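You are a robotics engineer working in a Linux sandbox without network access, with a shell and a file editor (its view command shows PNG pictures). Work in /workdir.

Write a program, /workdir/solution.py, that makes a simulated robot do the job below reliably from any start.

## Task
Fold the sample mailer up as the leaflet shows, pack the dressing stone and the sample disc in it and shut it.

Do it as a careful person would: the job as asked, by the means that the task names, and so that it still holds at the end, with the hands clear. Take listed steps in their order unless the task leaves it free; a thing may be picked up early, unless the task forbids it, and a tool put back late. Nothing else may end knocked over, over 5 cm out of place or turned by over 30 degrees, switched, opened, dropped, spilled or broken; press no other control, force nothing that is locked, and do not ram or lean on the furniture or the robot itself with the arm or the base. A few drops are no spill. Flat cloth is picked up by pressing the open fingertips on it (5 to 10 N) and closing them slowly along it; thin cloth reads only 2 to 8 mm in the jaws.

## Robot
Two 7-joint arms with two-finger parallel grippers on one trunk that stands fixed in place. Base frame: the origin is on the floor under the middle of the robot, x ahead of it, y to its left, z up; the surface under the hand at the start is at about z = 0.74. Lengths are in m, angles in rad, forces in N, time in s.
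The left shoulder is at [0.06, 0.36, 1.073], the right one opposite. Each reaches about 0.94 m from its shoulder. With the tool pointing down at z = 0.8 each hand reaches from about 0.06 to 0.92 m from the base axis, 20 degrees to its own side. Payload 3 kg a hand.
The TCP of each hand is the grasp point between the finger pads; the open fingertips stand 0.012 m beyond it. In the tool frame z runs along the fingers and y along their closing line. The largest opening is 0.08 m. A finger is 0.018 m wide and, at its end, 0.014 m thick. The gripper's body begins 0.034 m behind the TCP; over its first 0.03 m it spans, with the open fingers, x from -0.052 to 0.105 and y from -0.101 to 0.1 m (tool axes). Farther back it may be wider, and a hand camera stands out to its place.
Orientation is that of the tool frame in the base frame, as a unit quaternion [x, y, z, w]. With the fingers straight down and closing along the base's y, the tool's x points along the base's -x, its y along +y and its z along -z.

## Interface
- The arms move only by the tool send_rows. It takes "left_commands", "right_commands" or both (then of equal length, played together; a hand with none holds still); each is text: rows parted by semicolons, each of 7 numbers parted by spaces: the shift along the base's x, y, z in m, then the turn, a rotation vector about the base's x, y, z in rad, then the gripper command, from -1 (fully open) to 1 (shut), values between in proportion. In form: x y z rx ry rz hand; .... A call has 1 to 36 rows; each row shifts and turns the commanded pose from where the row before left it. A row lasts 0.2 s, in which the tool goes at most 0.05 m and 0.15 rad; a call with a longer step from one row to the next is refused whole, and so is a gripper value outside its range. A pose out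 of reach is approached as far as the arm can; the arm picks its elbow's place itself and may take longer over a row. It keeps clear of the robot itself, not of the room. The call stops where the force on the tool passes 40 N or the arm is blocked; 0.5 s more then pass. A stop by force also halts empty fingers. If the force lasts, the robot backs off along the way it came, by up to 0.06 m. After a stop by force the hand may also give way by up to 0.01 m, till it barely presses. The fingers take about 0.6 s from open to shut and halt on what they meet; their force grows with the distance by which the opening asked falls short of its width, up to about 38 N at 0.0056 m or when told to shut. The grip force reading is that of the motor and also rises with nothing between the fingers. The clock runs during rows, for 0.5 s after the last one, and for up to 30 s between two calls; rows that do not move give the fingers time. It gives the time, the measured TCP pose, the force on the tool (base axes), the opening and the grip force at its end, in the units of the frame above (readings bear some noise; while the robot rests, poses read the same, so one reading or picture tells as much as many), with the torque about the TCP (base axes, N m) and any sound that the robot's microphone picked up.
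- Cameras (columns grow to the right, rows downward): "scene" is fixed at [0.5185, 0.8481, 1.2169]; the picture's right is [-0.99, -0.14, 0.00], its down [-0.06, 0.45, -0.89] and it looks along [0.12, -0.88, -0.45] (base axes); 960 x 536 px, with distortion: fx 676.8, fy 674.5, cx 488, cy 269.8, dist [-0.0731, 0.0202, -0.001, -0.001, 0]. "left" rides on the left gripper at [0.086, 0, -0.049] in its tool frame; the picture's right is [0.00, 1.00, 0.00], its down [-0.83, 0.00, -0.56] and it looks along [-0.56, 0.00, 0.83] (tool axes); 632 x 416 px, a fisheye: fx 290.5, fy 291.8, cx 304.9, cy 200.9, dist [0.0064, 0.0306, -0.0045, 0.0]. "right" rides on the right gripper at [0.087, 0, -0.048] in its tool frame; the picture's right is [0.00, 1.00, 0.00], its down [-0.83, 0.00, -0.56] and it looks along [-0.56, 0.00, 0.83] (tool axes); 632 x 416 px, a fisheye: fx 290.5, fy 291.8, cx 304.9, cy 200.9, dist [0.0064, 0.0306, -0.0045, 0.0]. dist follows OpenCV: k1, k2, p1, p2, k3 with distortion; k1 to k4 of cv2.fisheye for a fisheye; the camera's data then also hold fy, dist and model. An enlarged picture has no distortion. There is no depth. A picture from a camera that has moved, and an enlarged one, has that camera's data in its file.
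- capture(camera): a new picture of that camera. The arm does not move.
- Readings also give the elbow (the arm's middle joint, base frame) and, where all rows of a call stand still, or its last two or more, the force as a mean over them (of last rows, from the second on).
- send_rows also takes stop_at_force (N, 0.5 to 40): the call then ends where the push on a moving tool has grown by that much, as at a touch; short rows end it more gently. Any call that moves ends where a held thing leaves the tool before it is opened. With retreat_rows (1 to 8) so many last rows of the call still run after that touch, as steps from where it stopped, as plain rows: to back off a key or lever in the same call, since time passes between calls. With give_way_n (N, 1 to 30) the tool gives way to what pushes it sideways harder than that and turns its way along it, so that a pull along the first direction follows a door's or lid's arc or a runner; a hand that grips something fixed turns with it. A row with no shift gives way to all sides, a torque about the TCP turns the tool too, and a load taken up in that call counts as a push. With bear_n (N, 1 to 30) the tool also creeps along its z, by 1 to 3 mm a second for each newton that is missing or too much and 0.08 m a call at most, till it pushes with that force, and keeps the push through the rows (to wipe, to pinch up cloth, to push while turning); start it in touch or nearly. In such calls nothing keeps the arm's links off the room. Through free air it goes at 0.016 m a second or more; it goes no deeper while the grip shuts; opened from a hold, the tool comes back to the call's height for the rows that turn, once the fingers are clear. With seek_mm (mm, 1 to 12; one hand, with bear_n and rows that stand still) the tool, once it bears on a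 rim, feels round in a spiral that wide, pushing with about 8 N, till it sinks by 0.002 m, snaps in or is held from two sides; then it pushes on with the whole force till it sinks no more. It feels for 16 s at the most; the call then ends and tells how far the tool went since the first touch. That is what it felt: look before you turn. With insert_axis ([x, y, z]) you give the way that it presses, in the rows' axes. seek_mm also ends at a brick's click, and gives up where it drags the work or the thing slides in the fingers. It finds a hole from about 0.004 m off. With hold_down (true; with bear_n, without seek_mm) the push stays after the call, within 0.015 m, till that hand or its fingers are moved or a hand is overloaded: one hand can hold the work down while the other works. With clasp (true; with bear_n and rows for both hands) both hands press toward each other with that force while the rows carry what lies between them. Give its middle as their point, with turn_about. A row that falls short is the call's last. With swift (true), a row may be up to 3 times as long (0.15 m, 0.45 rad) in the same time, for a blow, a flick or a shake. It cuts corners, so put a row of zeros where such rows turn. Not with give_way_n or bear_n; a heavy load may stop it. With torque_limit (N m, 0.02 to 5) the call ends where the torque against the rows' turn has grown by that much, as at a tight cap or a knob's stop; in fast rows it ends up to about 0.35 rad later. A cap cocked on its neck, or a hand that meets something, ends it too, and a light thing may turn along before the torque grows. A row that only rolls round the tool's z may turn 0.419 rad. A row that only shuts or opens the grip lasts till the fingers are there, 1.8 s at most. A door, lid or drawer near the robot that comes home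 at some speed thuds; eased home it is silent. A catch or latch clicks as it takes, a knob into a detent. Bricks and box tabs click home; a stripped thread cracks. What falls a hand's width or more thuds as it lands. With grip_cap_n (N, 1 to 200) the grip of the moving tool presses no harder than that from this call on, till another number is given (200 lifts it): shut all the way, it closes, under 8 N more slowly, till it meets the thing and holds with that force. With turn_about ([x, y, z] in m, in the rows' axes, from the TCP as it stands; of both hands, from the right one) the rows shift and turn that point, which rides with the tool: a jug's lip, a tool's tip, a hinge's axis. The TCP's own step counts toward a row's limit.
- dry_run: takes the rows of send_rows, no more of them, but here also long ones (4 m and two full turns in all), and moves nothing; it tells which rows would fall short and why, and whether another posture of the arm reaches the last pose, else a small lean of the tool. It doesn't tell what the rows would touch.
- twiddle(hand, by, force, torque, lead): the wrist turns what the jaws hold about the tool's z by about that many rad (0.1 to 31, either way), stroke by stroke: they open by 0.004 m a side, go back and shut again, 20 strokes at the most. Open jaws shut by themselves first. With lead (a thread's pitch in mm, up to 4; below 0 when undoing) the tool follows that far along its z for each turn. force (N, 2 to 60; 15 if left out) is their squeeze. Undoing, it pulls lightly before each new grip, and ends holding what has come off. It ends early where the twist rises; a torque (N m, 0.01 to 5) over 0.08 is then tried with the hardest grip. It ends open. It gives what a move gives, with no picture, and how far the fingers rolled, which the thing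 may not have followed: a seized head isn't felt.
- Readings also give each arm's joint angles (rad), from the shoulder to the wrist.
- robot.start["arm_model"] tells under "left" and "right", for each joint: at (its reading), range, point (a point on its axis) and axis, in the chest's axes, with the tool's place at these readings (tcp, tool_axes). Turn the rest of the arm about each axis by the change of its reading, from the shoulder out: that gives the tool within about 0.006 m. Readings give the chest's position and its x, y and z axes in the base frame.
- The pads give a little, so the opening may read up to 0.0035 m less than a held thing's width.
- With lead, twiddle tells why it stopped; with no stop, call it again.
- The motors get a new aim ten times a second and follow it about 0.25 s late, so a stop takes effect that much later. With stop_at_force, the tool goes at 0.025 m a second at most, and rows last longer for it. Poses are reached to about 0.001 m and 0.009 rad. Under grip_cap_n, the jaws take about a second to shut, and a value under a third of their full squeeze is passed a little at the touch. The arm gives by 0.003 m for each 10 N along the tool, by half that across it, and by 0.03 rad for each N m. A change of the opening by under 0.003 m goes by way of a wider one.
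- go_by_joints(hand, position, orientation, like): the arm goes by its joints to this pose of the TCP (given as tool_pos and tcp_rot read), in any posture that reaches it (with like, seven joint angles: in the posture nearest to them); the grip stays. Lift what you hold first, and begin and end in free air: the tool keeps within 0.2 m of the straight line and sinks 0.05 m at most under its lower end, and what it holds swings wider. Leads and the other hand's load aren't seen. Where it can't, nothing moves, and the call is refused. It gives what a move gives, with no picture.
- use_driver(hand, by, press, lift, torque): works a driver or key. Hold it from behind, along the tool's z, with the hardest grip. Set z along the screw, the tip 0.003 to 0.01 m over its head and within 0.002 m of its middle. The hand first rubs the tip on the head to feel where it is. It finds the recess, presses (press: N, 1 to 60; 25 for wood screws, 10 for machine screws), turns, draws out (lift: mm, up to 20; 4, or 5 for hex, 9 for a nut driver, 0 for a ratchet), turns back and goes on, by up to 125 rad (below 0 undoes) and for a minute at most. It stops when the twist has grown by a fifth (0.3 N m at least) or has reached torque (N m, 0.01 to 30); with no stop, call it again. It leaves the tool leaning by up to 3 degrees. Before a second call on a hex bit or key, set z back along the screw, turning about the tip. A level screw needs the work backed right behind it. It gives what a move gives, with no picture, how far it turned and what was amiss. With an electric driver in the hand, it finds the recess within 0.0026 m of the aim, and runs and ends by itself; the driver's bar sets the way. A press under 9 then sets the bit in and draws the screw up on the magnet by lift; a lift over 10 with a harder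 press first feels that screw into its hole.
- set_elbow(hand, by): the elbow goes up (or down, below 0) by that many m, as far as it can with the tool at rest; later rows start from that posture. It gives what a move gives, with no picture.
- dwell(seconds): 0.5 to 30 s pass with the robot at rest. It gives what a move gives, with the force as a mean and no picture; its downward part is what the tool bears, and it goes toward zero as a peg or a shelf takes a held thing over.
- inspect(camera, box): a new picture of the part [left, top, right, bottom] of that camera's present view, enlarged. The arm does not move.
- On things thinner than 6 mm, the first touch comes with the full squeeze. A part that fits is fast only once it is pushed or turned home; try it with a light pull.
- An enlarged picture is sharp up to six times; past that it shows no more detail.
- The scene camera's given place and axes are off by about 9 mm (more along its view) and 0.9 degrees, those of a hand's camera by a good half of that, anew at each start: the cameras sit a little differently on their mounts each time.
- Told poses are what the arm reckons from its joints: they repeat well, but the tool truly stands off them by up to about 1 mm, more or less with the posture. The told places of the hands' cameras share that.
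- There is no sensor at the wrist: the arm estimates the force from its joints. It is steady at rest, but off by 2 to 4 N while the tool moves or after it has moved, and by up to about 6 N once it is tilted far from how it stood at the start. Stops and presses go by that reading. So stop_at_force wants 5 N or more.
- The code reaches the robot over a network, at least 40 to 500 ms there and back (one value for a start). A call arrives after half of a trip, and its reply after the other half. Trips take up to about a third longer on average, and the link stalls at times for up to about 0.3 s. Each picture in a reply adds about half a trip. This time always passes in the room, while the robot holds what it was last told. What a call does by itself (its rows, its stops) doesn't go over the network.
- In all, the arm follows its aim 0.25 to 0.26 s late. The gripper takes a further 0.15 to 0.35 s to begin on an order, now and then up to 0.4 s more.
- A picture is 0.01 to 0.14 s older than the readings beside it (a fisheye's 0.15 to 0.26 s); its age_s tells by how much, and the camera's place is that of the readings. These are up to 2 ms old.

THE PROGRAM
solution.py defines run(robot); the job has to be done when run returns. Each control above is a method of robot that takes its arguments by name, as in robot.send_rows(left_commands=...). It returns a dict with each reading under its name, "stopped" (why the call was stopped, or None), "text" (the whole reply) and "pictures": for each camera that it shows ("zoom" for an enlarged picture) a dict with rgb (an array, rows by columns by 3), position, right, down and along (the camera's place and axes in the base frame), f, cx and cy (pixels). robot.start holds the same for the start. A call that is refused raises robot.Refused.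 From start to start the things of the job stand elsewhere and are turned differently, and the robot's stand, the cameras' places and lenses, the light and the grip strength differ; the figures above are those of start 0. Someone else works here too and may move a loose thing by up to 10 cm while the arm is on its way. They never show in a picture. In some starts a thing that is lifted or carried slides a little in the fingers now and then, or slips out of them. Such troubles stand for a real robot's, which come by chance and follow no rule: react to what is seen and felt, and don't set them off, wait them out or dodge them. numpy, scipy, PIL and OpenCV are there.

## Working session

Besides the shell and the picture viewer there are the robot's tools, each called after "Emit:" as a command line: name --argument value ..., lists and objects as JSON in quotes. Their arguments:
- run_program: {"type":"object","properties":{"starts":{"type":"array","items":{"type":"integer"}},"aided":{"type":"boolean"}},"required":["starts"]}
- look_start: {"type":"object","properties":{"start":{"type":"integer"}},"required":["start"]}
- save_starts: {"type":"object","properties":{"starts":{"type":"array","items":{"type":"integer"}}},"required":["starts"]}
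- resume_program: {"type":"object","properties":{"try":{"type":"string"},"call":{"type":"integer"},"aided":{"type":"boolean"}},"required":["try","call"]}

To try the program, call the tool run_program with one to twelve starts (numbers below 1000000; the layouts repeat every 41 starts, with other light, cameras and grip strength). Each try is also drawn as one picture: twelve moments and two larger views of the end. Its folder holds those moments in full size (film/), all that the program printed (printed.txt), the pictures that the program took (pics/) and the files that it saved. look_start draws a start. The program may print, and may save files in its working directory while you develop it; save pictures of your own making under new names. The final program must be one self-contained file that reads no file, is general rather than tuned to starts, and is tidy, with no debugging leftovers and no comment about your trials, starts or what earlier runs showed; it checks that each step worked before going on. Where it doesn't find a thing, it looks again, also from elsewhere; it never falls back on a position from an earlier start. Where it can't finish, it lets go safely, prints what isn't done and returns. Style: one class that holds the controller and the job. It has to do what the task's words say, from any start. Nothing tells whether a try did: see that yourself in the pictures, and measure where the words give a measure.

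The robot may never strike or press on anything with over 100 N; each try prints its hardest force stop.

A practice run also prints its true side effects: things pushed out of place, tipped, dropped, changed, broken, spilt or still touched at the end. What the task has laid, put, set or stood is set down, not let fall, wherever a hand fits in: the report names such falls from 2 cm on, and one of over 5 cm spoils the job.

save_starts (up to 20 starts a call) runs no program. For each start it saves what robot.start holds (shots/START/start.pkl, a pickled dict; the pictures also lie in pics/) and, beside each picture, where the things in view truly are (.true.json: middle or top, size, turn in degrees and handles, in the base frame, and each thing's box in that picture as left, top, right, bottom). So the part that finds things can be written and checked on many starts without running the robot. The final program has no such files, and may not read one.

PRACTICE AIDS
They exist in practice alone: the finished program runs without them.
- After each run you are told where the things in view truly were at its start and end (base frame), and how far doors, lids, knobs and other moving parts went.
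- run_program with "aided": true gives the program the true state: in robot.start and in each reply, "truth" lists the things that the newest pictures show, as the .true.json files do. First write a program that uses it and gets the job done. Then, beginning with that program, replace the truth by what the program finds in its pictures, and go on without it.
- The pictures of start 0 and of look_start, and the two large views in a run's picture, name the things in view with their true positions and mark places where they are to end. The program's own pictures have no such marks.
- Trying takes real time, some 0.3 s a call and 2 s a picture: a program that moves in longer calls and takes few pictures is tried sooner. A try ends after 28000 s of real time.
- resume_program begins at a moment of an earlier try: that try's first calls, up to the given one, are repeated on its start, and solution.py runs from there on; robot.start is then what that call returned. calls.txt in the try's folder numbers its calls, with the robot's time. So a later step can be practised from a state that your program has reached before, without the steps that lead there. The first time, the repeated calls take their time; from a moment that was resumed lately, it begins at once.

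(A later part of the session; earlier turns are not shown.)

```bash
cd /workdir && cat src/a_head.py src/a_sight.py src/b_motion.py
```

```text
"""Folds the sample mailer, packs the dressing stone and the sample disc, and shuts it.

Lengths are in mm and angles in degrees; heights count from the table.
The mailer frame has its origin under the middle of the floor panel, u along its long side
and v toward the lid. A hand pose is [x, y, z, heading, lean x, lean y, opening]: the TCP, the
side that the hand camera is on, and how far the wrist leans over toward x and y.
"""
import contextlib
import itertools
import re
from functools import partial

import cv2
import numpy as np
from scipy.optimize import least_squares
from scipy.spatial.transform import Rotation

RAD = np.pi / 180
X, Y, Z = np.eye(3)
TABLE = 740.0
HANDS = ("left", "right")
OUTWARD = {"left": 1, "right": -1}
OTHER = {"left": "right", "right": "left"}
ITEM_HAND = {"stone": "right", "disc": "left"}
ITEM_HEIGHT = 17.0
OPEN = 80.0
TIP = 12.0
PAD = 13.5
PAD_CORNERS = np.array([(x, y, z) for x, z in ((-8, 7), (8, 7), (-9, 6), (9, 6), (-9, -11), (9, -11))
                        for y in (-PAD / 2, PAD / 2)])


class Setback(Exception):
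    """A step of the job did not go as planned."""


def vec(*values):
    return np.array(values, float)


def cos(angle):
    return np.cos(angle * RAD)


def sin(angle):
    return np.sin(angle * RAD)


def wrap(angle, middle=0.0, span=360.0):
    return (angle - middle + span / 2) % span - span / 2 + middle


def turn(axis, angle):
    return cv2.Rodrigues(np.asarray(axis, float) * (angle * RAD))[0]


def tool_axes(heading, lean_x, lean_y):
    upright = vec((cos(heading), sin(heading), 0), (sin(heading), -cos(heading), 0), (0, 0, -1))
    return turn((-lean_y, lean_x, 0), 1) @ upright


def tool_angles(axes):
    up = -axes[:, 2]
    side = np.hypot(up[0], up[1]) + 1e-12
    lean_x, lean_y = up[:2] / side * np.arctan2(side, up[2]) / RAD
    camera = turn((lean_y, -lean_x, 0), 1) @ axes[:, 0]
    return np.arctan2(camera[1], camera[0]) / RAD, lean_x, lean_y


def blend(table, key):
    """The row of a table that lies at this value of its first column, without that column."""
    table = np.array(table, float)
    return np.array([np.interp(key, table[:, 0], column) for column in table.T[1:]])


def steps(first, last, size):
    return np.linspace(first, last, int(np.ceil(abs(last - first) / size)) + 1)


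def raised(pose, height):
    return pose + vec(0, 0, height, 0, 0, 0, 0)


def span(panel, first, last):
    """The states that a panel may be in."""
    return [{panel: angle} for angle in steps(first, last, 4)]


def cut_panels():
    """name -> (parent, a point of the crease, the crease's axis, outline) of the flat blank."""
    panels = {}

    def add(name, parent, crease, outward, outline):
        corners = cv2.convexHull(np.float32(outline))[:, 0]
        rim = np.vstack([np.linspace(a, b, int(np.linalg.norm(b - a) / 6) + 1, endpoint=False)
                         for a, b in zip(corners, np.roll(corners, -1, 0))])
        panels[name] = (parent, vec(*crease, 1.5), np.cross(vec(*outward, 0), Z), np.c_[rim, np.full(len(rim), 1.5)])

    def both(half):
        return half + [(-u, v) for u, v in half]

    add("floor", None, (0, 54), (0, -1), both([(93.3, -54), (93.3, 54)]))
    add("front", "floor", (0, -54), (0, -1), both([(90, -114.4), (90, -54)]))
    add("back", "floor", (0, 54), (0, 1), both([(90, 54), (90, 115)]))
    add("lid", "back", (0, 115), (0, 1), both([(82, 115), (82, 219.6)]))
    add("tuck", "lid", (0, 219.6), (0, 1),
        both([(79.5, 219.6), (79.5, 254), (77, 264), (69.5, 271.5), (59.5, 274)]))
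    ear = ((0, 2.5), (49.3, 6.5), (49.3, 43), (24, 57), (0, 58.5))
    wing = ((0, 3.5), (9, 4.5), (19, 9), (28, 16), (38, 26), (46, 36), (53, 47), (53, 82), (3, 99), (0, 99))
    for side, s in (("right ", 1), ("left ", -1)):
        for wall, f in (("front", -1), ("back", 1)):
            add(side + wall + " ear", wall, (s * 90, f * 84.5), (s, 0),
                [(s * (90 + out), f * (54 + up)) for out, up in ear])
        for name, parent, rim in (("outer", "floor", ((93.3, 55), (154.3, 55))),
                                  ("top", side + "outer", ((154.3, 51), (161.1, 51))),
                                  ("inner", side + "top", ((161.1, 51), (219.3, 48)))):
            add(side + name, parent, (s * rim[0][0], 0), (s, 0),
                [(s * u, f * v) for u, v in rim for f in (1, -1)])
        add(side + "wing", "lid", (s * 82, 166.3), (s, 0), [(s * (82 + out), 115 + up) for out, up in wing])
    return panels


PANELS = cut_panels()
RIM_ENDS = np.cumsum([len(panel[3]) for panel in PANELS.values()])
RIM_OF = dict(zip(PANELS, np.split(np.arange(RIM_ENDS[-1]), RIM_ENDS[:-1])))
RIM_NEXT = np.concatenate([np.roll(indices, -1) for indices in RIM_OF.values()])
BACK = span("back", 30, 98)
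TIPPED = [{"floor": tilt, "back": angle} for angle in range(0, 100, 3) for tilt in (0, angle) if tilt < 55]


def fold(angles):
    """name -> (rotation, shift) that takes a panel from the flat blank to its folded place."""
    placed = {None: (np.eye(3), np.zeros(3))}
    for name, (parent, crease, axis, _) in PANELS.items():
        rotation, shift = placed[parent]
        bend = turn(axis, angles.get(name, 0.0))
        placed[name] = (rotation @ bend, shift + rotation @ (crease - bend @ crease))
    del placed[None]
    return placed


def rims(mailer):
    """Points round all panels, and the panels' normals there, in the base frame."""
    placed, to_base = fold(mailer), turn(Z, mailer["yaw"])
    points = np.vstack([PANELS[name][3] @ rotation.T + shift for name, (rotation, shift) in placed.items()])
    normals = np.repeat([rotation[:, 2] for rotation, _ in placed.values()], np.diff(RIM_ENDS, prepend=0), 0)
    return points @ to_base.T + (mailer["x"], mailer["y"], 0), normals @ to_base.T


def in_corner(corner, stage, slack, height):
    """The pose with the shut fingertips in an inner corner of the flat blank, when that lies at (x, y, yaw)."""
    (u, v, way_u, way_v), (x, y, yaw) = corner, stage
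    stand_off = vec(7 * abs(cos(yaw)) + PAD * abs(sin(yaw)), 7 * abs(sin(yaw)) + PAD * abs(cos(yaw))) + slack
    spot = turn(Z, yaw) @ (u + way_u * stand_off[0], v + way_v * stand_off[1], height + TIP)
    return vec(*(spot + (x, y, 0)), 180, 0, 0, 0)


def project(view, points, mount=None):
    """The pixels at which points appear. The mount is how far the camera sits off its told place."""
    mount = view["mount"] if mount is None else mount
    x, y, z = np.moveaxis(((points - view["place"]) @ view["axes"] - mount[:3]) @ turn(mount[3:], 1), -1, 0)
    side = np.hypot(x, y) + 1e-9
    angle = np.minimum(np.arctan2(side, z), 1.9)
    scale = angle * np.polyval([*view["dist"][::-1], 1], angle ** 2) / side
    return np.stack([view["f"] * x * scale + view["cx"], view["fy"] * y * scale + view["cy"]], -1)


def sample(image, pixels):
    return cv2.remap(image, np.float32(pixels), None, cv2.INTER_LINEAR)


def shades(rgb):
    """Lightness, warmth (red over blue) and greenness, all as logarithms."""
    red, green, blue = np.moveaxis(np.log(np.float32(rgb) + 10), -1, 0)
    return np.dstack([(red + green + blue) / 3, red - blue, green - (red + blue) / 2])


def level_grid(low, high, size, height):
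    x, y = np.meshgrid(np.arange(low[0], high[0], size), np.arange(low[1], high[1], size), indexing="ij")
    return np.dstack([x, y, np.full(x.shape, height)])


CELL = 5
MAP = level_grid((200, -750), (1050, 750), CELL, 0)
FINGER_ROW = 265


def covered(view, points):
    """The pixels that the mailer covers."""
    mask = np.zeros(view["card"].shape, np.uint8)
    for panel in np.split(np.int32(project(view, points) * 8), RIM_ENDS[:-1]):
        cv2.fillPoly(mask, [panel], 1, shift=3)
    return mask


def overlap(views, mailer):
    """Grows with the card, and falls with the table, that is seen where this mailer would be."""
    points = rims(mailer)[0]
    return sum(view["card"][covered(view, points).view(bool)].sum() for view in views)


def climb(views, mailer, strides, rounds=3):
    """Changes the named measures of the mailer, in ever shorter strides, while its overlap grows."""
    best = overlap(views, mailer)
    for scale in 0.5 ** np.arange(rounds):
        before = -np.inf
        while best > before:
            before = best
            for name, sign in itertools.product(strides, (1, -1)):
                other = {**mailer, name: mailer[name] + sign * scale * strides[name]}
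                score = overlap(views, other)
                if score > best + 10:
                    mailer, best = other, score
    return mailer


def find_edges(view, mailer, reach):
    """Pairs points of the mailer's silhouette with the nearest border between card and table."""
    points, normals = rims(mailer)
    pixels, mask = project(view, points), covered(view, points) * np.float32(1)
    across = (pixels[RIM_NEXT] - pixels) @ ((0, 1), (-1, 0))
    across /= np.linalg.norm(across, axis=1, keepdims=True) + 1e-9
    thickness = np.abs(((project(view, points + 1.5 * normals) - pixels) * across).sum(1))
    index, outward = np.tile(np.arange(len(points)), 2), np.r_[across, -across]
    middle = (pixels + pixels[RIM_NEXT])[index] / 2

    def along(image, offsets):
        return sample(image, middle[:, None] + (thickness[index, None] + offsets)[..., None] * outward[:, None])

    offsets = np.arange(-reach, reach + 0.1, 0.25)
    drop = along(view["tint"], offsets - 1) - along(view["tint"], offsets + 1)
    border = (along(view["card"], offsets - 2.5) > 0.5) & (along(view["card"], offsets + 3.5) < -0.6)
    best = np.argmax(drop * border * (1 - 0.4 * (offsets / reach) ** 2), 1)
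    free = along(mask, vec(2.5, 4, 6)).max(1) < 0.5
    good = free & border[np.arange(len(best)), best] & (np.abs(offsets[best]) < reach)
    return index[good], outward[good], ((middle * outward).sum(1) + offsets[best])[good]


def refine(views, mailer, doubts, mounts=(), reaches=(8, 4)):
    """Fits the named measures of the mailer, and any camera mounts given, to the edges in the pictures.

    Returns the mailer, and for each picture the number of edge points that agree with it.
    """
    names, prior = list(doubts), vec(*(mailer[name] for name in doubts), *np.zeros(6 * len(mounts)))
    spread = vec(*doubts.values(), *(6, 6, 6, 0.7, 0.7, 0.7) * len(mounts))

    def misses(values):
        points = rims({**mailer, **dict(zip(names, values))})[0]
        points = (points + points[RIM_NEXT]) / 2
        moved = {id(mount): part for mount, part in zip(mounts, values[len(names):].reshape(-1, 6))}
        return [(project(view, points[index], moved.get(id(view["mount"]))) * outward).sum(1) - found
                for view, (index, outward, found) in zip(views, edges)]

    values = prior
    for reach in reaches:
        edges = [find_edges(view, mailer, reach) for view in views]
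        values = least_squares(lambda v: np.concatenate([*misses(v), (v - prior) / spread]), values,
                               loss="cauchy", f_scale=reach / 5, x_scale=spread, max_nfev=12).x
        mailer = {**mailer, **dict(zip(names, values))}
        for mount, part in zip(mounts, values[len(names):].reshape(-1, 6)):
            mount[:] = part
    return mailer, [int((np.abs(miss) < 1.5).sum()) for miss in misses(values)]


def item_pattern(name, yaw, size):
    """Lightness and greenness of an item's top, against those of its surroundings."""
    half = {"stone": 58, "disc": 34}[name]
    along, across = np.abs(np.moveaxis(level_grid((-half, -half), (half + 1, half + 1), size, 0) @ turn(Z, yaw), -1, 0)[:2])
    if name == "stone":
        body, label = [np.clip(np.minimum(length - along, 16 - across) / size + 0.5, 0, 1) for length in (50, 22)]
        return np.float32(np.dstack([0.8 * label + 0.1 * body, body - label]))
    radius = np.hypot(along, across)
    ring = (radius > 5.5) & (radius < 11.5)
    return np.float32(np.dstack([1.1 * ring - 0.8 * (radius < 28), 2 * ring]))


def match_item(view, name, low, high, size, height, yaws):
    """How well, where and at what yaw an item fits best in this part of a level plane."""
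    grid = level_grid(low, high, size, height)
    image = shades(cv2.GaussianBlur(sample(np.float32(view["rgb"]), project(view, grid)), (0, 0), 2 / size))
    image = image[..., ::2] * np.float32((1, 6))
    image += np.random.default_rng(0).normal(0, 0.05, image.shape).astype(np.float32)
    found = []
    for yaw in yaws:
        pattern = item_pattern(name, yaw, size)
        _, score, _, (column, row) = cv2.minMaxLoc(cv2.matchTemplate(image, pattern, cv2.TM_CCOEFF_NORMED))
        found.append((score, *grid[row + len(pattern) // 2, column + len(pattern) // 2, :2], yaw))
    return max(found)


def read_picture(picture, mount, table=None):
    """Adds the camera's pose to a picture, and for each pixel whether it shows card (1) or table (-1)."""
    view = dict(picture, mount=mount, place=1000 * vec(*picture["position"]) - TABLE * Z,
                axes=vec(picture["right"], picture["down"], picture["along"]).T)
    rgb = cv2.GaussianBlur(np.float32(picture["rgb"]), (0, 0), 0.8)
    lightness, warmth, _ = np.moveaxis(shades(rgb), -1, 0)
    view["table"] = np.percentile(warmth, 18) if table is None else table
    view["card"] = np.float32(np.interp(warmth - view["table"], (0.22, 0.36, 0.55, 0.7), (-1, -0.2, -0.2, 1))
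                              * np.clip(2 * (lightness - 2.6), 0, 1))
    view["light"] = np.ascontiguousarray(lightness)
    view["tint"] = rgb[..., 0] - rgb[..., 2] * np.float32(np.exp(view["table"] + 0.1))
    return view


def misfit(views, mailer):
    """The share of this mailer's silhouette in which the pictures show the table."""
    inside = np.concatenate([view["card"][covered(view, rims(mailer)[0]).view(bool)] for view in views])
    return ((inside < -0.6).sum() + 200) / ((np.abs(inside) > 0.6).sum() + 200)


def fit_mailer(views, mailer, choices):
    """The state of the mailer that suits the pictures best, near the given one.

    Each choice lists the states that some panels may be in, or names a small panel that may be at any angle.
    """
    listed = [choice for choice in choices if isinstance(choice, list)]
    for stride in (8, 2):
        for states in listed:
            mailer = max(({**mailer, **state} for state in states), key=lambda state: overlap(views, state))
        mailer = climb(views, mailer, {"x": stride, "y": stride, "yaw": stride / 2}, 2)
    panels = {"front", "back", "lid", "tuck", *(name for states in listed for name in states[0])}
    mailer = refine(views, mailer, {"x": 5, "y": 5, "yaw": 2, **dict.fromkeys(sorted(panels), 1.5)})[0]
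    for panel in (choice for choice in choices if isinstance(choice, str)):
        mailer[panel] = max(range(-20, 125, 3), key=lambda angle: rim_contrast(views, {**mailer, panel: angle}, panel))
    return mailer


def rim_contrast(views, mailer, panel):
    """How plainly the pictures show edges round a panel, even against other card."""
    points, total = rims(mailer)[0][RIM_OF[panel]], 0
    for view in views:
        pixels = project(view, points)
        along = np.roll(pixels, -1, 0) - pixels
        across = along @ ((0, 1), (-1, 0)) / (np.linalg.norm(along, axis=1, keepdims=True) + 1e-9)
        profile = sum(sample(view["light"], (pixels + part * along)[:, None] + np.arange(-2, 3)[:, None] * across[:, None])
                      for part in (0.1, 0.37, 0.63, 0.9)) / 4
        total += np.tanh(np.ptp(profile, axis=1) / 0.15).mean()
    return total / len(views)


def find_mailer(views, mailer):
    """Searches the whole table for a mailer that is folded like the given one."""
    card = sum(sample(view["card"], project(view, MAP)) for view in views)
    middle = MAP[np.unravel_index(cv2.GaussianBlur(card, (0, 0), 14).argmax(), card.shape)]
    guesses = []
    for yaw in range(0, 360, 30):
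        x, y, _ = middle - rims({**mailer, "x": 0, "y": 0, "yaw": yaw})[0].mean(0)
        guesses.append(climb(views, {**mailer, "x": x, "y": y, "yaw": yaw}, {"x": 20, "y": 20, "yaw": 8}, 1))
    return climb(views, max(guesses, key=lambda guess: overlap(views, guess)), {"x": 8, "y": 8, "yaw": 4})


def table_room(views, mailer):
    """For each cell of the map, how far it is from the table's edge and from things that stand on the table."""
    bare = np.uint8(sum(sample(view["card"][:FINGER_ROW], project(view, MAP)) < -0.6 for view in views) > 0)
    bare = cv2.morphologyEx(cv2.medianBlur(bare, 5), cv2.MORPH_OPEN, np.ones((9, 9)))
    table = cv2.fillConvexPoly(np.zeros_like(bare), cv2.convexHull(cv2.findNonZero(bare)), 1)
    for panel in np.split(np.int32((rims(mailer)[0] - MAP[0, 0])[:, 1::-1] / CELL), RIM_ENDS[:-1]):
        cv2.fillPoly(bare, [panel], 1)
    bare = table * cv2.morphologyEx(bare, cv2.MORPH_CLOSE, np.ones((19, 19)))
    return CELL * cv2.distanceTransform(np.pad(bare, 1), cv2.DIST_L2, 5)[1:-1, 1:-1]


class MailerJob:
    """The controller of both arms and the job that they do."""

    def __init__(self, robot):
        self.robot = robot
        self.reading = robot.start
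        self.aim = {hand: self.measured(hand) for hand in HANDS}
        self.clicks = 0
        self.latched = set()
        self.mounts = {hand: np.zeros(6) for hand in HANDS}
        self.table_warmth = {}
        self.mailer = dict.fromkeys((*PANELS, "x", "y", "yaw"), 0.0)
        self.items = {}
        self.room = None
        self.bench = None
        self.side = 1
        self.holds = {}
        self.carried = None

    # ------------------------------------------------------------------ moving

    def note(self, reading):
        self.reading = reading
        self.clicks += reading["text"].count("click")

    def measured(self, hand):
        heading, lean_x, lean_y = tool_angles(Rotation.from_quat(self.reading[hand + "_tcp_rot"]).as_matrix())
        place = 1000 * np.array(self.reading[hand + "_tool_pos"]) - TABLE * Z
        return vec(*place, wrap(heading, 90 * OUTWARD[hand]), lean_x, lean_y, 1000 * self.reading[hand + "_width"])

    def give(self, hand):
        """How far something keeps the hand from its aim."""
        return (self.measured(hand) - self.aim[hand])[:3]

    def rows_through(self, hand, poses, step):
        """One pose for each row on the way through these poses, at most step apart."""
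        rows, last = [], self.aim[hand]
        for pose in np.array(poses, float).reshape(-1, 7):
            pose[3] = wrap(pose[3], 90 * OUTWARD[hand])
            change = pose - last
            swing = np.hypot(1.1 * change[3], 1.3 * np.hypot(*change[4:6]))
            count = max(1, int(np.ceil(max(np.linalg.norm(change[:3]) / step, swing / 7.5) - 1e-6)))
            rows += [np.r_[row[:6], pose[6]] for row in np.linspace(last, pose, count + 1)[1:]]
            last = pose
        return rows

    def send(self, rows):
        """Plays rows of poses in one call. Tells what went wrong, if anything."""
        commands, aim = {}, dict(self.aim)
        for hand, poses in rows.items():
            lines = []
            for pose in poses:
                last, shift = aim[hand], np.round((pose - aim[hand])[:3], 1)
                swing = Rotation.from_matrix(tool_axes(*pose[3:6]) @ tool_axes(*last[3:6]).T).as_rotvec()
                lines.append(" ".join("%.6f" % n for n in (*shift / 1000, *swing, max(1 - 2 * pose[6] / OPEN, -1))))
                aim[hand] = np.r_[last[:3] + shift, pose[3:]]
            commands[hand + "_commands"] = "; ".join(lines)
        try:
            self.note(self.robot.send_rows(**commands))
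        except self.robot.Refused as refusal:
            return f"a move was refused: {refusal}"
        trouble = self.reading["stopped"]
        for hand in HANDS:
            if self.reading["stopped"] or hand + " hand out of reach" in self.reading["text"]:
                if np.abs(self.measured(hand) - aim[hand])[:6].max() > 6:
                    trouble = trouble or "a pose was out of reach"
                aim[hand] = np.r_[self.measured(hand)[:6], aim[hand][6]]
        self.aim = aim
        return trouble

    def move(self, paths, step=45.0, jolts=2):
        """Takes each hand through its poses, both at once. A jolt to a hand that keeps its hold does not end it."""
        rows = {hand: self.rows_through(hand, poses, step) for hand, poses in paths.items()}
        count, holding = max(map(len, rows.values())), {hand: self.aim[hand] for hand in self.holds}
        rows = {hand: poses + poses[-1:] * (count - len(poses)) for hand, poses in rows.items()}
        for first in range(0, count, 36):
            trouble = self.send({hand: poses[first:first + 36] for hand, poses in rows.items()})
            if not trouble:
                continue
            jolt = re.search(r"row (\d+) \((\w+) hand\): the force", trouble)
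            if not (jolts and jolt and jolt[2] in holding):
                raise Setback(trouble)
            rest = {hand: poses[first + int(jolt[1]) - 1:] for hand, poses in rows.items()}
            hold = rest[jolt[2]][0] if jolt[2] in rest else holding[jolt[2]]
            if np.abs(hold - self.aim[jolt[2]])[:2].max() > 6:
                raise Setback(trouble)
            self.move({jolt[2]: raised(hold, 1.5)}, 1.2, 0)
            return self.move(rest, step, jolts - 1)

    def fly(self, poses, height=None):
        """Takes hands up, by default well above the mailer, across, and down to their poses."""
        height = height or 70 + rims(self.mailer)[0][:, 2].max()
        paths = {}
        for hand, pose in poses.items():
            up, over = (raised(end, max(height - end[2], 0)) for end in (self.aim[hand], pose))
            paths[hand] = [up] * int(up[2] > self.aim[hand][2]) + [over] * int(over[2] > pose[2]) + [pose]
        self.move(paths)

    def shifted(self, hand, by=(0, 0, 0), back=0.0, width=None):
        """The hand's pose, shifted in the base frame and drawn back along its fingers."""
        pose = self.aim[hand].copy()
        pose[:3] += vec(*by) - back * tool_axes(*pose[3:6])[:, 2]
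        pose[6] = pose[6] if width is None else width
        return pose

    def grip(self, hand, width):
        self.move({hand: self.shifted(hand, width=width)})
        return self.measured(hand)[6]

    def pinch(self, hand):
        if not 1.2 < self.grip(hand, 0) < 6:
            raise Setback("the fingers missed the card")

    def let_go(self, hand):
        self.grip(hand, 40)
        self.move({hand: self.shifted(hand, (0, 0, 15), back=50)}, step=25)

    def wait(self, seconds):
        self.note(self.robot.dwell(seconds=seconds))

    def in_base(self, point):
        """A point of the mailer frame, in the base frame."""
        return vec(self.mailer["x"], self.mailer["y"], 0) + turn(Z, self.mailer["yaw"]) @ point

    def in_mailer(self, place):
        return (place[:2] - self.in_base((0, 0, 0))[:2]) @ turn(Z, self.mailer["yaw"])[:2, :2]

    def at(self, point, tool, width, spot=(0, 0, TIP)):
        """The pose that puts a spot of the tool on a point of the mailer frame.

        Everything is given as for work on the mailer's right side, and is mirrored when self.side is -1.
        """
        place = (vec(*point) - tool_axes(*tool) @ vec(*spot)) * (self.side, 1, 1)
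        heading = tool[0] if self.side > 0 else 180 - tool[0]
        lean = turn(Z, self.mailer["yaw"]) @ (self.side * tool[1], tool[2], 0)
        return vec(*self.in_base(place), heading + self.mailer["yaw"], *lean[:2], width)

    def against(self, point, normal, tool, finger, width=OPEN):
        """The pose that lays one finger's pad against a face, over this point of it."""
        reach = (PAD_CORNERS @ tool_axes(*tool).T @ -vec(*normal)).max()
        return self.at(vec(*point) + reach * vec(*normal), tool, width, (0, finger * (width + PAD) / 2, TIP - 7))

    def behind(self, panel, flat, angles, tool):
        """The pose that lays the outer pad against the outside of a panel, at a point of the flat blank."""
        rotation, shift = fold(angles)[panel]
        return self.against(rotation @ vec(*flat, 0) + shift, -rotation[:, 2], tool, -1)

    def reach_in(self, hand, pose, height=None, back=55.0):
        """Flies to behind a pose and goes the last stretch slowly, along the fingers."""
        self.fly({hand: pose - back * np.r_[tool_axes(*pose[3:6])[:, 2], 0, 0, 0, 0]}, height)
        self.move({hand: pose}, step=10)

    def land(self, poses, height=None, slant=(0, 0, 0)):
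        """Lowers hands gently on to poses that lie a little under what they meet."""
        way = [np.r_[h * Z + max(h - 6.5, 0) * vec(*slant), 0, 0, 0, 0]
               for h in (70, 58, 46, 34, 23, 14, 9, 6.5, 5, 3.7, 2.4, 1.2, 0)]
        self.fly({hand: pose + way[0] for hand, pose in poses.items()}, height)
        self.move({hand: pose + way[1:] for hand, pose in poses.items()})

    def bear_down(self, hand, sag=6.5):
        """Presses a landed hand down until its arm gives by this much."""
        self.move({hand: raised(self.aim[hand], np.clip(self.give(hand)[2] - sag, -6.5, 5))}, step=1.2)

    def feel(self, hand, poses):
        """Goes slowly along poses in a line till something resists, and tells how far before the first that was."""
        way_back = (poses[0] - poses[-1])[:3] / np.linalg.norm((poses[0] - poses[-1])[:3])
        for pose in poses:
            self.move({hand: pose}, step=1.5)
            if self.give(hand) @ way_back > 1.4:
                return (self.measured(hand) - poses[0])[:3] @ way_back
        raise Setback("the finger did not meet the card's edge")

    def release(self, *hands):
        """Takes these hands off the mailer, if they hold it."""
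        for hand in hands:
            place = self.holds.pop(hand, None)
            if place:
                self.move({hand: self.shifted(hand, self.give(hand))}, step=3)
            if place == "front":
                self.let_go(hand)
            elif place:
                self.move({hand: self.shifted(hand, (0, 0, 15), back=50)}, step=15)

    def withdraw(self):
        """Sets down what is carried, lets go of the mailer and backs both hands away from it."""
        self.holds = {}
        with contextlib.suppress(Setback):
            if self.carried:
                self.set_down(self.items[self.carried])
        for hand in sorted(HANDS, key=lambda hand: self.give(hand)[2]):
            with contextlib.suppress(Setback):
                self.move({hand: self.shifted(hand, self.give(hand))}, step=3)
                width = self.measured(hand)[6]
                if 1.2 < width < 20:
                    self.grip(hand, width + 24)
                if self.aim[hand][2] < 260:
                    self.move({hand: self.shifted(hand, (0, 0, 20), back=50)}, step=12)
```

```bash
cd /workdir && cat src/c_look.py src/d_fold.py
```

```text
    # ------------------------------------------------------------------ looking

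    def pictures(self, hands):
        self.wait(0.5)
        views = []
        for hand in hands:
            picture = self.robot.capture(camera=hand)["pictures"][hand]
            views.append(read_picture(picture, self.mounts[hand], self.table_warmth.get(hand)))
            self.table_warmth[hand] = views[-1]["table"]
        return views

    def view_from(self, targets, bearing, elevation, distance):
        """Pictures by these hands, each from its own side, of their target points."""
        poses = {}
        for hand, target in targets.items():
            side = vec(cos(bearing), OUTWARD[hand] * sin(bearing), 0)
            tool = (OUTWARD[hand] * bearing, *(62 - elevation) * side[:2])
            camera = target + distance * (cos(elevation) * side + sin(elevation) * Z)
            poses[hand] = vec(*(camera - tool_axes(*tool) @ (86, 0, -49)), *tool, OPEN)
        self.fly(poses)
        for hand in poses:
            if np.abs(self.measured(hand) - self.aim[hand])[:6].max() > 3:
                self.aim[hand] = np.r_[self.measured(hand)[:6], OPEN]
        return self.pictures(targets)

    def overview(self, hands, x, y, elevation):
        return self.view_from({hand: vec(x, y * OUTWARD[hand], 0) for hand in hands},
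                              180, elevation, 400 / sin(elevation))

    def survey(self):
        """Finds the blank, learns from it how the hand cameras sit on their mounts, and maps the table."""
        for mount in self.mounts.values():
            mount[:] = 0
        wide = self.overview(HANDS, 490, 230, 86) + self.overview(HANDS, 770, 200, 58)
        self.mailer = find_mailer(wide, self.mailer)
        middle = dict.fromkeys(HANDS, self.in_base((0, 60, 0)))
        close = self.view_from(middle, 125, 52, 420) + self.view_from(middle, 70, 52, 340)
        self.mailer, agreeing = refine(wide + close, self.mailer, {"x": 10, "y": 10, "yaw": 3},
                                       list(self.mounts.values()), (14, 8, 4, 3))
        if min(agreeing[4:]) < 150 or sum(agreeing[:2]) < 200:
            raise Setback("the blank was not seen in one place from all sides")
        self.room = table_room(wide, self.mailer)
        clear = self.room[:, np.abs(MAP[0, :, 1]) < 250] > 0
        near = MAP[np.argmax(clear[:, 35:-35].all(1)), 0, 0]
        far = MAP[np.flatnonzero(clear.mean(1) > 0.95).max(initial=0), 0, 0]
        self.bench = {"flat": vec(max(min(580, far - 260), near + 210), 0),
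                      "box": vec(max(min(560, far - 280), near + 110), 0)}
        for name in ITEM_HAND:
            self.spot(name, wide)
        return True

    def look(self, *choices):
        """Measures the mailer anew with the free hands. For the choices, see fit_mailer."""
        free = dict.fromkeys([hand for hand in HANDS if hand not in self.holds], self.in_base((0, 25, 45)))
        for bearings, distance in (((125, 80), 390), ((140, 100), 470)):
            views = [view for bearing in bearings[:3 - len(free)] for view in self.view_from(free, bearing, 48, distance)]
            mailer = fit_mailer(views, self.mailer, choices)
            if misfit(views, mailer) > 0.05:
                other = fit_mailer(views, find_mailer(views, self.mailer), choices)
                mailer = max(mailer, other, key=lambda state: overlap(views, state))
            if misfit(views, mailer) < 0.1:
                self.mailer = mailer
                return
        raise Setback("the mailer was not found in the pictures")

    def spot(self, name, views, around=None, reach=80, base=0.0):
        """Looks for an item on the whole table or near a place, and notes where it is."""
        low, high = (MAP[0, 0], MAP[-1, -1]) if around is None else (around[:2] - reach - 60, around[:2] + reach + 60)
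        turns = vec(*range(-9, 9)) if name == "stone" else vec(0)
        matches = [match_item(view, name, low, high, 2, base + ITEM_HEIGHT, 10 * turns) for view in views]
        _, x, y, yaw = max(matches)
        score, *place = match_item(views[matches.index(max(matches))], name, (x - 66, y - 66), (x + 66, y + 66),
                                   1, base + ITEM_HEIGHT, yaw + turns)
        if score > 0.45:
            self.items[name] = vec(*place)
        return score > 0.45

    def search(self, name):
        """Looks for an item from one place after another."""
        for x, y, elevation in ((520, 320, 82), (680, 280, 70), (520, 520, 82), (540, 180, 82)):
            if self.spot(name, self.overview([ITEM_HAND[name]], x, y, elevation)):
                return
        raise Setback(f"the {name} was not found")

    # ------------------------------------------------------------------ holding and shifting the mailer

    def press_on(self, hand, place, pose, sag, slant=(0, 0, 0)):
        """Holds the mailer down with the fingertips."""
        if self.holds.get(hand) != place:
            self.release(*HANDS)
            self.rest(OTHER[hand])
            self.land({hand: pose}, slant=slant)
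            self.holds[hand] = place
        self.bear_down(hand, sag)

    def press_flap(self, hand):
        """Holds the near side flap down. Coming at a slant from the lid's side, it also levels a tipped floor."""
        lean = np.interp(self.mailer["x"], (480, 600), (5, 15))
        self.press_on(hand, "flap", self.against((190, 0, -1.5), Z, (0, lean, 0), 0), 9,
                      turn(Z, self.mailer["yaw"]) @ (0, 0.8, 0))
        if self.mailer["floor"] > 5:
            self.mailer["floor"] = 0
            self.look()

    def pinch_front(self, hand, lean):
        """Takes the end of the front wall between the fingers, with the hand leaning out over the side."""
        self.side = OUTWARD[hand]
        out = 25 * cos(self.mailer["front"])
        self.fly({hand: self.at((-62, -54 - out, 88), (180, -lean, 0), 50, (0, 0, 0))})
        self.move({hand: self.at((-57, -54 - out, 53), (180, -lean, 0), 50, (0, 0, 0))}, step=7)
        self.pinch(hand)
        self.holds[hand] = "front"
        x, y, _ = self.in_base((0, -out, 0))
        self.mailer.update(x=x, y=y, front=90)

    def hold_for(self, worker):
        """Frees a hand for work on its side of the box, while the other holds the box down by the front wall."""
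        holder = OTHER[worker]
        self.side = OUTWARD[holder]
        if self.holds.get(holder) != "front":
            self.pinch_front(holder, 42)
            self.bear_down(holder)
            self.release(worker)
        else:
            self.bear_down(holder)

    def drag(self, hand, place, yaw):
        """Slides the mailer by its front wall to a new place and heading."""
        self.release(*HANDS)
        self.rest(OTHER[hand])
        self.pinch_front(hand, 0)
        start, origin, path = self.aim[hand], self.in_base((0, 0, 0)), []
        swing, shift = wrap(yaw - self.mailer["yaw"]), vec(*place, 0) - origin
        for part in steps(0, 1, 1 / max(abs(swing) / 5, np.linalg.norm(shift) / 15, 1)):
            tcp = origin + part * shift + turn(Z, part * swing) @ (start[:3] - origin)
            lean = turn(Z, part * swing) @ (*start[4:6], 0)
            path.append(vec(*(tcp + 3 * Z), start[3] + part * swing, *lean[:2], 0))
        self.move({hand: path + [raised(path[-1], -3)]})
        self.mailer.update(x=place[0], y=place[1], yaw=yaw)
        self.release(hand)

    def rest(self, *hands):
        self.fly({hand: vec(450, 330 * OUTWARD[hand], 300, 135 * OUTWARD[hand], 0, 0, OPEN) for hand in hands})

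    def plan_slide(self):
        """The stages of the flat blank on its way to the bench, and the inner corner that each hand pushes in."""
        plans, origin = [], self.in_base((0, 0, 0))[:2]
        for goal, s, far, order in itertools.product((0, 180), (1, -1), ((139.3, 55), (79.5, 216)), (1, -1)):
            swing, shift = wrap(goal - self.mailer["yaw"]), self.bench["flat"] - origin
            parts = steps(0, 1, 8 / (8 + np.linalg.norm(shift) + 3.5 * abs(swing)))
            way = [(*(origin + part * shift), self.mailer["yaw"] + part * swing) for part in parts]
            corners = dict(zip(HANDS[::order], ((s * 139.3, -55, s, -1), (-s * far[0], far[1], -s, 1))))
            tips = {hand: np.array([in_corner(corners[hand], stage, 0, 0)[:2] for stage in way]) for hand in HANDS}
            stretch = max(np.linalg.norm(tips[hand] - (60, 360 * OUTWARD[hand]), axis=1).max() for hand in HANDS)
            apart = (tips["left"] - tips["right"])[:, 1].min()
            room = min(self.room_at(tip) for hand in HANDS for tip in tips[hand])
            plans.append((min(790 - stretch, (apart - 120) / 2, 2 * room - 40, 50) - abs(swing) / 10, way, corners))
        return max(plans, key=lambda plan: plan[0])[1:]

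    def room_at(self, place):
        return self.room[tuple(np.clip(np.int32((place[:2] - MAP[0, 0, :2]) / CELL), 0, np.int32(self.room.shape) - 1))]

    def lay_across(self):
        """Slides the flat blank between two fingertips till its lid points to the left or right."""
        def tips(stages, slack, heights):
            return {hand: [in_corner(corners[hand], stage, slack, heights[hand]) for stage in stages] for hand in HANDS}

        way, corners = self.plan_slide()
        self.fly({hand: in_corner(corners[hand], way[0], 6, 68.5) for hand in HANDS})
        views = self.pictures(HANDS)
        if misfit(views, self.mailer) > 0.05:
            raise Setback("the blank is no longer where it was seen")
        self.land({hand: in_corner(corners[hand], way[0], 6, -1.5) for hand in HANDS}, 40)
        skim = {hand: max(self.measured(hand)[2] - TIP, -0.5) + 1.3 for hand in HANDS}
        self.move(tips(way[:1] * 2, 6, skim), step=3)
        self.move(tips(way[:1] + way, 1.5, skim))
        self.move(tips(way[-1:], 6, skim))
        self.mailer.update(zip(("x", "y", "yaw"), way[-1]))

    def lies_across(self):
        return np.abs(self.in_mailer(self.bench["flat"])).max() < 14 and abs(wrap(self.mailer["yaw"], 0, 180)) < 7

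    # ------------------------------------------------------------------ the front and back walls

    def facing(self, wall):
        """The hand on this wall's side of a blank that lies across, and the other hand."""
        self.side = -1 if cos(self.mailer["yaw"]) > 0 else 1
        return HANDS[::self.side if wall == "front" else -self.side]

    def tip_floor(self, worker, holder, hold):
        """Swings the floor up by the front wall's edge, against the back wall that is held down."""
        def tip(out, z):
            return self.at((30, 54 - out, z), (180, 0, 1), OPEN, (0, OPEN / 2 + PAD, TIP))

        length, start = 168.4, self.mailer["back"]
        if start < 3:
            self.land({worker: tip(length + 7, -1.5)})
            table = self.give(worker)[2] - 1.5
            self.move({worker: tip(length + 7, table + 0.9)}, step=1.2)
            for out in steps(length + 2.5, length - 9.5, 1.5):
                self.move({worker: tip(out, table + 0.9)}, step=2)
                push = self.give(worker) @ (tip(1, 0) - tip(0, 0))[:3]
                if push > 0.6:
                    break
            start, radius = 0, out - 1.7 * (3.2 - push)
            self.move({worker: [tip(out + 1.7 * push + 0.8, table + z) for z in (0.9, -1)] + [tip(radius, table - 1)]},
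                      step=1.2)
        else:
            start, radius, table = start - 2, length - 5, 0
            self.reach_in(worker, tip(length + 10, radius * sin(start)))
        arc = [a for a in (0.5, 1, 2, 3.5, 5, 7.5, 10, *steps(12, 20, 2.5), *steps(22, 82, 3)) if a > start]
        self.move({worker: [tip(radius * cos(a), table + radius * sin(a)) for a in arc],
                   holder: [hold(a) for a in arc]})
        self.wait(4)
        self.move({worker: [tip(*np.interp(a, (35, 50), (length + 15, radius)) * vec(cos(a), sin(a)))
                            for a in steps(80, 35, 5)]})
        self.mailer["back"] = 39

    def crease_walls(self):
        """Tips the floor up so that the front wall stands free, then takes that wall and turns it upright."""
        def hold(floor):
            lean, relief = blend([(14, 3, 0), (30, 9, 0.5), (50, 18, 3.5), (82, 34, 5)], floor)
            return self.at((30, 79, sunk + relief), (90, 0, lean), 0, (8, 0, TIP))

        def astride(floor, wall, width=0):
            point = vec(30, 54 - 108 * cos(floor) - 44 * cos(wall), 1.5 + 108 * sin(floor) + 44 * sin(wall))
            return self.at(point, (0, 0, wall - 90), width, (0, 0, 0))

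        worker, holder = self.facing("front")
        sunk = 1.5
        self.press_on(holder, "back", hold(0), 7.5)
        sunk += (self.aim[holder] - hold(0))[2]
        if self.mailer["back"] < 32:
            self.tip_floor(worker, holder, hold)
        else:
            self.move({holder: [hold(a) for a in steps(14, 70, 4)]})
        self.mailer["floor"] = self.mailer["back"]
        self.look(TIPPED)
        floor, wall = self.mailer["floor"], self.mailer["floor"] + self.mailer["front"]
        if floor < 31:
            raise Setback("the floor did not stay up")
        self.reach_in(worker, astride(floor, wall, OPEN), back=45)
        self.pinch(worker)
        self.release(holder)
        self.rest(holder)
        self.move({worker: [astride(floor * (1 - part), wall + (90 - wall) * part) for part in steps(0, 1, 0.05)]})
        self.move({worker: [astride(0, a) for a in steps(90, 66, 6)]})
        self.let_go(worker)

    def raise_front(self):
        """Presses the front wall well past upright, so that it stays up."""
        def push(angle):
            radius, lean = blend([(90, 51, 1.5), (150, 50, -4)], angle)
            return self.at((45, -53 - radius * cos(angle) - 1.5 * sin(angle), 2.5 + radius * sin(angle)),
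                           (180, -15, lean), OPEN, (5, OPEN / 2 + PAD, TIP))

        worker, holder = self.facing("front")
        self.press_flap(holder)
        self.reach_in(worker, push(30) + np.r_[turn(Z, self.mailer["yaw"]) @ (0, -16, 0), 0, 0, 0, 0], back=40)
        self.move({worker: [push(a) for a in (*steps(30, 125, 8), *steps(129, 154, 2.5))]})
        self.wait(10)
        self.move({worker: [push(a) for a in steps(145, 72, 8)]})
        self.mailer.update({"left front ear": -13, "right front ear": -13})
        self.release(holder)

    def raise_back(self):
        """Swings the lid up and presses the back wall well past upright, so that it stays up."""
        def push(angle):
            radius, lean = blend([(30, 203, 60), (88, 195, 48), (122, 62, 35), (150, 57, 20)], angle)
            point = (18, 54 + radius * cos(angle) + 1.5 * sin(angle), 1.5 + radius * sin(angle) - 1.5 * cos(angle))
            return self.at(point, (90, 0, lean), 0, (-8.5, 0, TIP))

        worker, holder = self.facing("back")
        start = min(self.mailer["back"], 85) - 8
        self.press_flap(holder)
        self.reach_in(worker, push(start), back=45)
        self.move({worker: [push(a) for a in (*steps(start, 88, 5), *steps(91, 122, 3), *steps(126, 152.5, 2))]})
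        self.wait(12)
        self.move({worker: [push(a) for a in steps(145, 72, 4)]})
        self.move({worker: self.shifted(worker, back=60)}, step=20)
        self.mailer.update({"back": 87, "left back ear": -13, "right back ear": -13})
        self.release(holder)

    # ------------------------------------------------------------------ the ears and the sides

    def fold_ear(self, hand, wall):
        """Sweeps an ear inward, far past square, so that it stays about square."""
        sweep = {"back": [(-24, 45, 40, 372, 37, -3), (-8, 43, 37, 354, 39, -2), (15, 41, 30, 330, 40, -2),
                          (40, 41, 30, 315, 35, -2), (65, 40, 30, 300, 35, -5), (95, 39, 30, 285, 33, -10),
                          (125, 38, 30, 275, 33, -8), (160, 37, 30, 270, 33, -8)],
                 "front": [(-35, 42, 30, 265, 40, -8), (-15, 39, 30, 265, 40, -8), (160, 37, 30, 272, 35, 12)]}[wall]

        def push(angle):
            out, up, *tool = blend(sweep, angle)
            ear = f"right {wall} ear"
            angles = {"front": 90, "back": np.interp(angle, (0, 90, 160), (84, 83, 66)), ear: angle}
            return self.behind(ear, (90 + out, (54 + up) * (1 if wall == "back" else -1)), angles, tool)

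        start = max(self.mailer[f"{hand} {wall} ear"] - 30, sweep[0][0], -30)
        self.reach_in(hand, push(start), None if wall == "back" else 110)
        self.move({hand: [push(a) for a in (*steps(start, 90, 9), *steps(100, 140, 8), *steps(144, 158, 4))]})
        self.wait(5)
        self.move({hand: [push(a) for a in steps(150, 72, 12)]})
        self.move({hand: self.shifted(hand, (0, 0, 20), back=45)}, step=25)
        self.mailer[f"{hand} {wall} ear"] = 93

    def fold_ears(self, hand):
        self.hold_for(hand)
        for wall in ("back", "front"):
            if self.mailer[f"{hand} {wall} ear"] < 76:
                self.fold_ear(hand, wall)

    def stand_back(self, hand):
        """Pushes a wing of the lid forward, which brings the back wall upright."""
        def push(angle, u=115):
            return self.at((u, 54 + 115 * cos(angle), 115 * sin(angle)), (0, 48, 0), 0)

        self.hold_for(hand)
        start = max(self.mailer["back"] - 26, 25)
        self.fly({hand: push(start, 170)})
        self.move({hand: push(start)}, step=25)
        self.move({hand: [push(a) for a in (*steps(start, 84, 4.5), *steps(80, 68, 4))] + [push(68, 175)]})

    def raise_side(self, hand, tip):
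        """Lifts the box to get a finger against the end of a side flap, and swings the flap upright."""
        holder = OTHER[hand]
        held, pivot = raised(self.aim[holder], self.give(holder)[2] - 1.5), self.in_base((0, -54, 0))
        lifts = []
        for height in (0, 1.5, 3, 5, 8, 11, 14, 17, 19):
            swing = turn(turn(Z, self.mailer["yaw"]) @ X, min(height / 3, 6))
            place = pivot + swing @ (held[:3] - pivot) + height * Z
            lifts.append(vec(*place, *tool_angles(swing @ tool_axes(*held[3:6])), 0))
        self.reach_in(hand, tip(145, 4), back=25)
        self.move({holder: lifts})
        self.move({hand: tip(134, 3)})
        edge = self.feel(hand, [tip(out, 3) for out in (126, 123, 120, 117)])
        self.move({hand: tip(123 + edge, 3), holder: lifts[::-1]})
        self.bear_down(holder, 8)
        path = []
        for angle in (*steps(7, 30, 3), *steps(35, 68, 6), *steps(72, 89, 4)):
            radius, lean = blend([(6, 123.7 + edge, 0), (14, 124 + edge, 5), (30, 125 + edge, 20),
                                  (68, 125 + edge, 20), (89, 109, 20)], angle)
            path.append(tip(radius * cos(angle), 2 + radius * sin(angle), lean, 12))
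        self.move({hand: path})

    def roll_side(self, hand):
        """Raises a side flap, curls it over the ears, and squeezes it till its tabs click home."""
        width = 58

        def tip(out, z, lean=0.0, depth=0.0):
            return self.at((93.3 + out, -28, z), (270, lean, 0), width, (0, width / 2 + PAD, TIP - depth))

        def astride(z, lean=0.0, opening=width):
            return self.at((88, -28, z), (270, lean, 0), opening)

        def hug(angle, lean, opening):
            point = (95 + 48 * cos(angle), -28, 48 * sin(angle))
            return self.at(point, (270, lean, 0), opening, (0, -opening / 2, TIP))

        if self.mailer["back"] < 81:
            self.stand_back(hand)
        self.hold_for(hand)
        self.bear_down(OTHER[hand], 8)
        outer, clicks = self.mailer[hand + " outer"], self.clicks
        if self.mailer[hand + " top"] + self.mailer[hand + " inner"] > 60:
            self.reach_in(hand, hug(outer - 14, 35, 70))
            self.move({hand: [hug(a, 35, 70) for a in steps(outer - 14, 88, 5)] + [hug(88, 30, 36), hug(88, 0, 36)]})
        else:
            if outer < 10:
                self.raise_side(hand, tip)
            else:
                self.reach_in(hand, tip(140, 112 * sin(outer) - 10, 20))
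                self.move({hand: [tip(109 * cos(a), 109 * sin(a), 20, 12) for a in steps(outer, 89, 4)]}, step=10)
            self.move({hand: [tip(*np.interp(a, (90, 165), (36, 47)) * vec(cos(a), sin(a)) + (0, 62.5), 18)
                              for a in (*steps(88, 125, 6), *steps(132, 165, 8))]})
            self.move({hand: astride(52, 10)}, step=4)
        self.move({hand: [astride(38), astride(20)]}, step=4)
        self.bear_down(OTHER[hand], 3.5)
        for height in (15, 13, 12, 11, 11):
            self.grip(hand, 0)
            self.grip(hand, 12.6)
            self.move({hand: astride(height, 0, 12.6)}, step=1.2)
            if self.clicks > clicks + 1:
                break
        if self.clicks > clicks:
            self.latched.add(hand)
            self.mailer.update({hand + " outer": 90, hand + " top": 81, hand + " inner": 98})
        self.move({hand: astride(20, 0, 12.6)}, step=3)
        self.grip(hand, 26)
        self.move({hand: self.shifted(hand, back=60)}, step=25)

    def side_latched(self, hand):
        """Whether the tabs were heard to click home. If not, it measures how far the side has sprung back."""
        curls = [(a, 0, 0) for a in range(0, 60, 5)] + [(a, 52, 63) for a in range(30, 75, 5)] + [(88, 70, 102)]
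        states = [dict(zip((hand + " outer", hand + " top", hand + " inner"), curl)) for curl in curls]
        self.look(*[] if hand in self.latched else [states])
        return hand in self.latched
```

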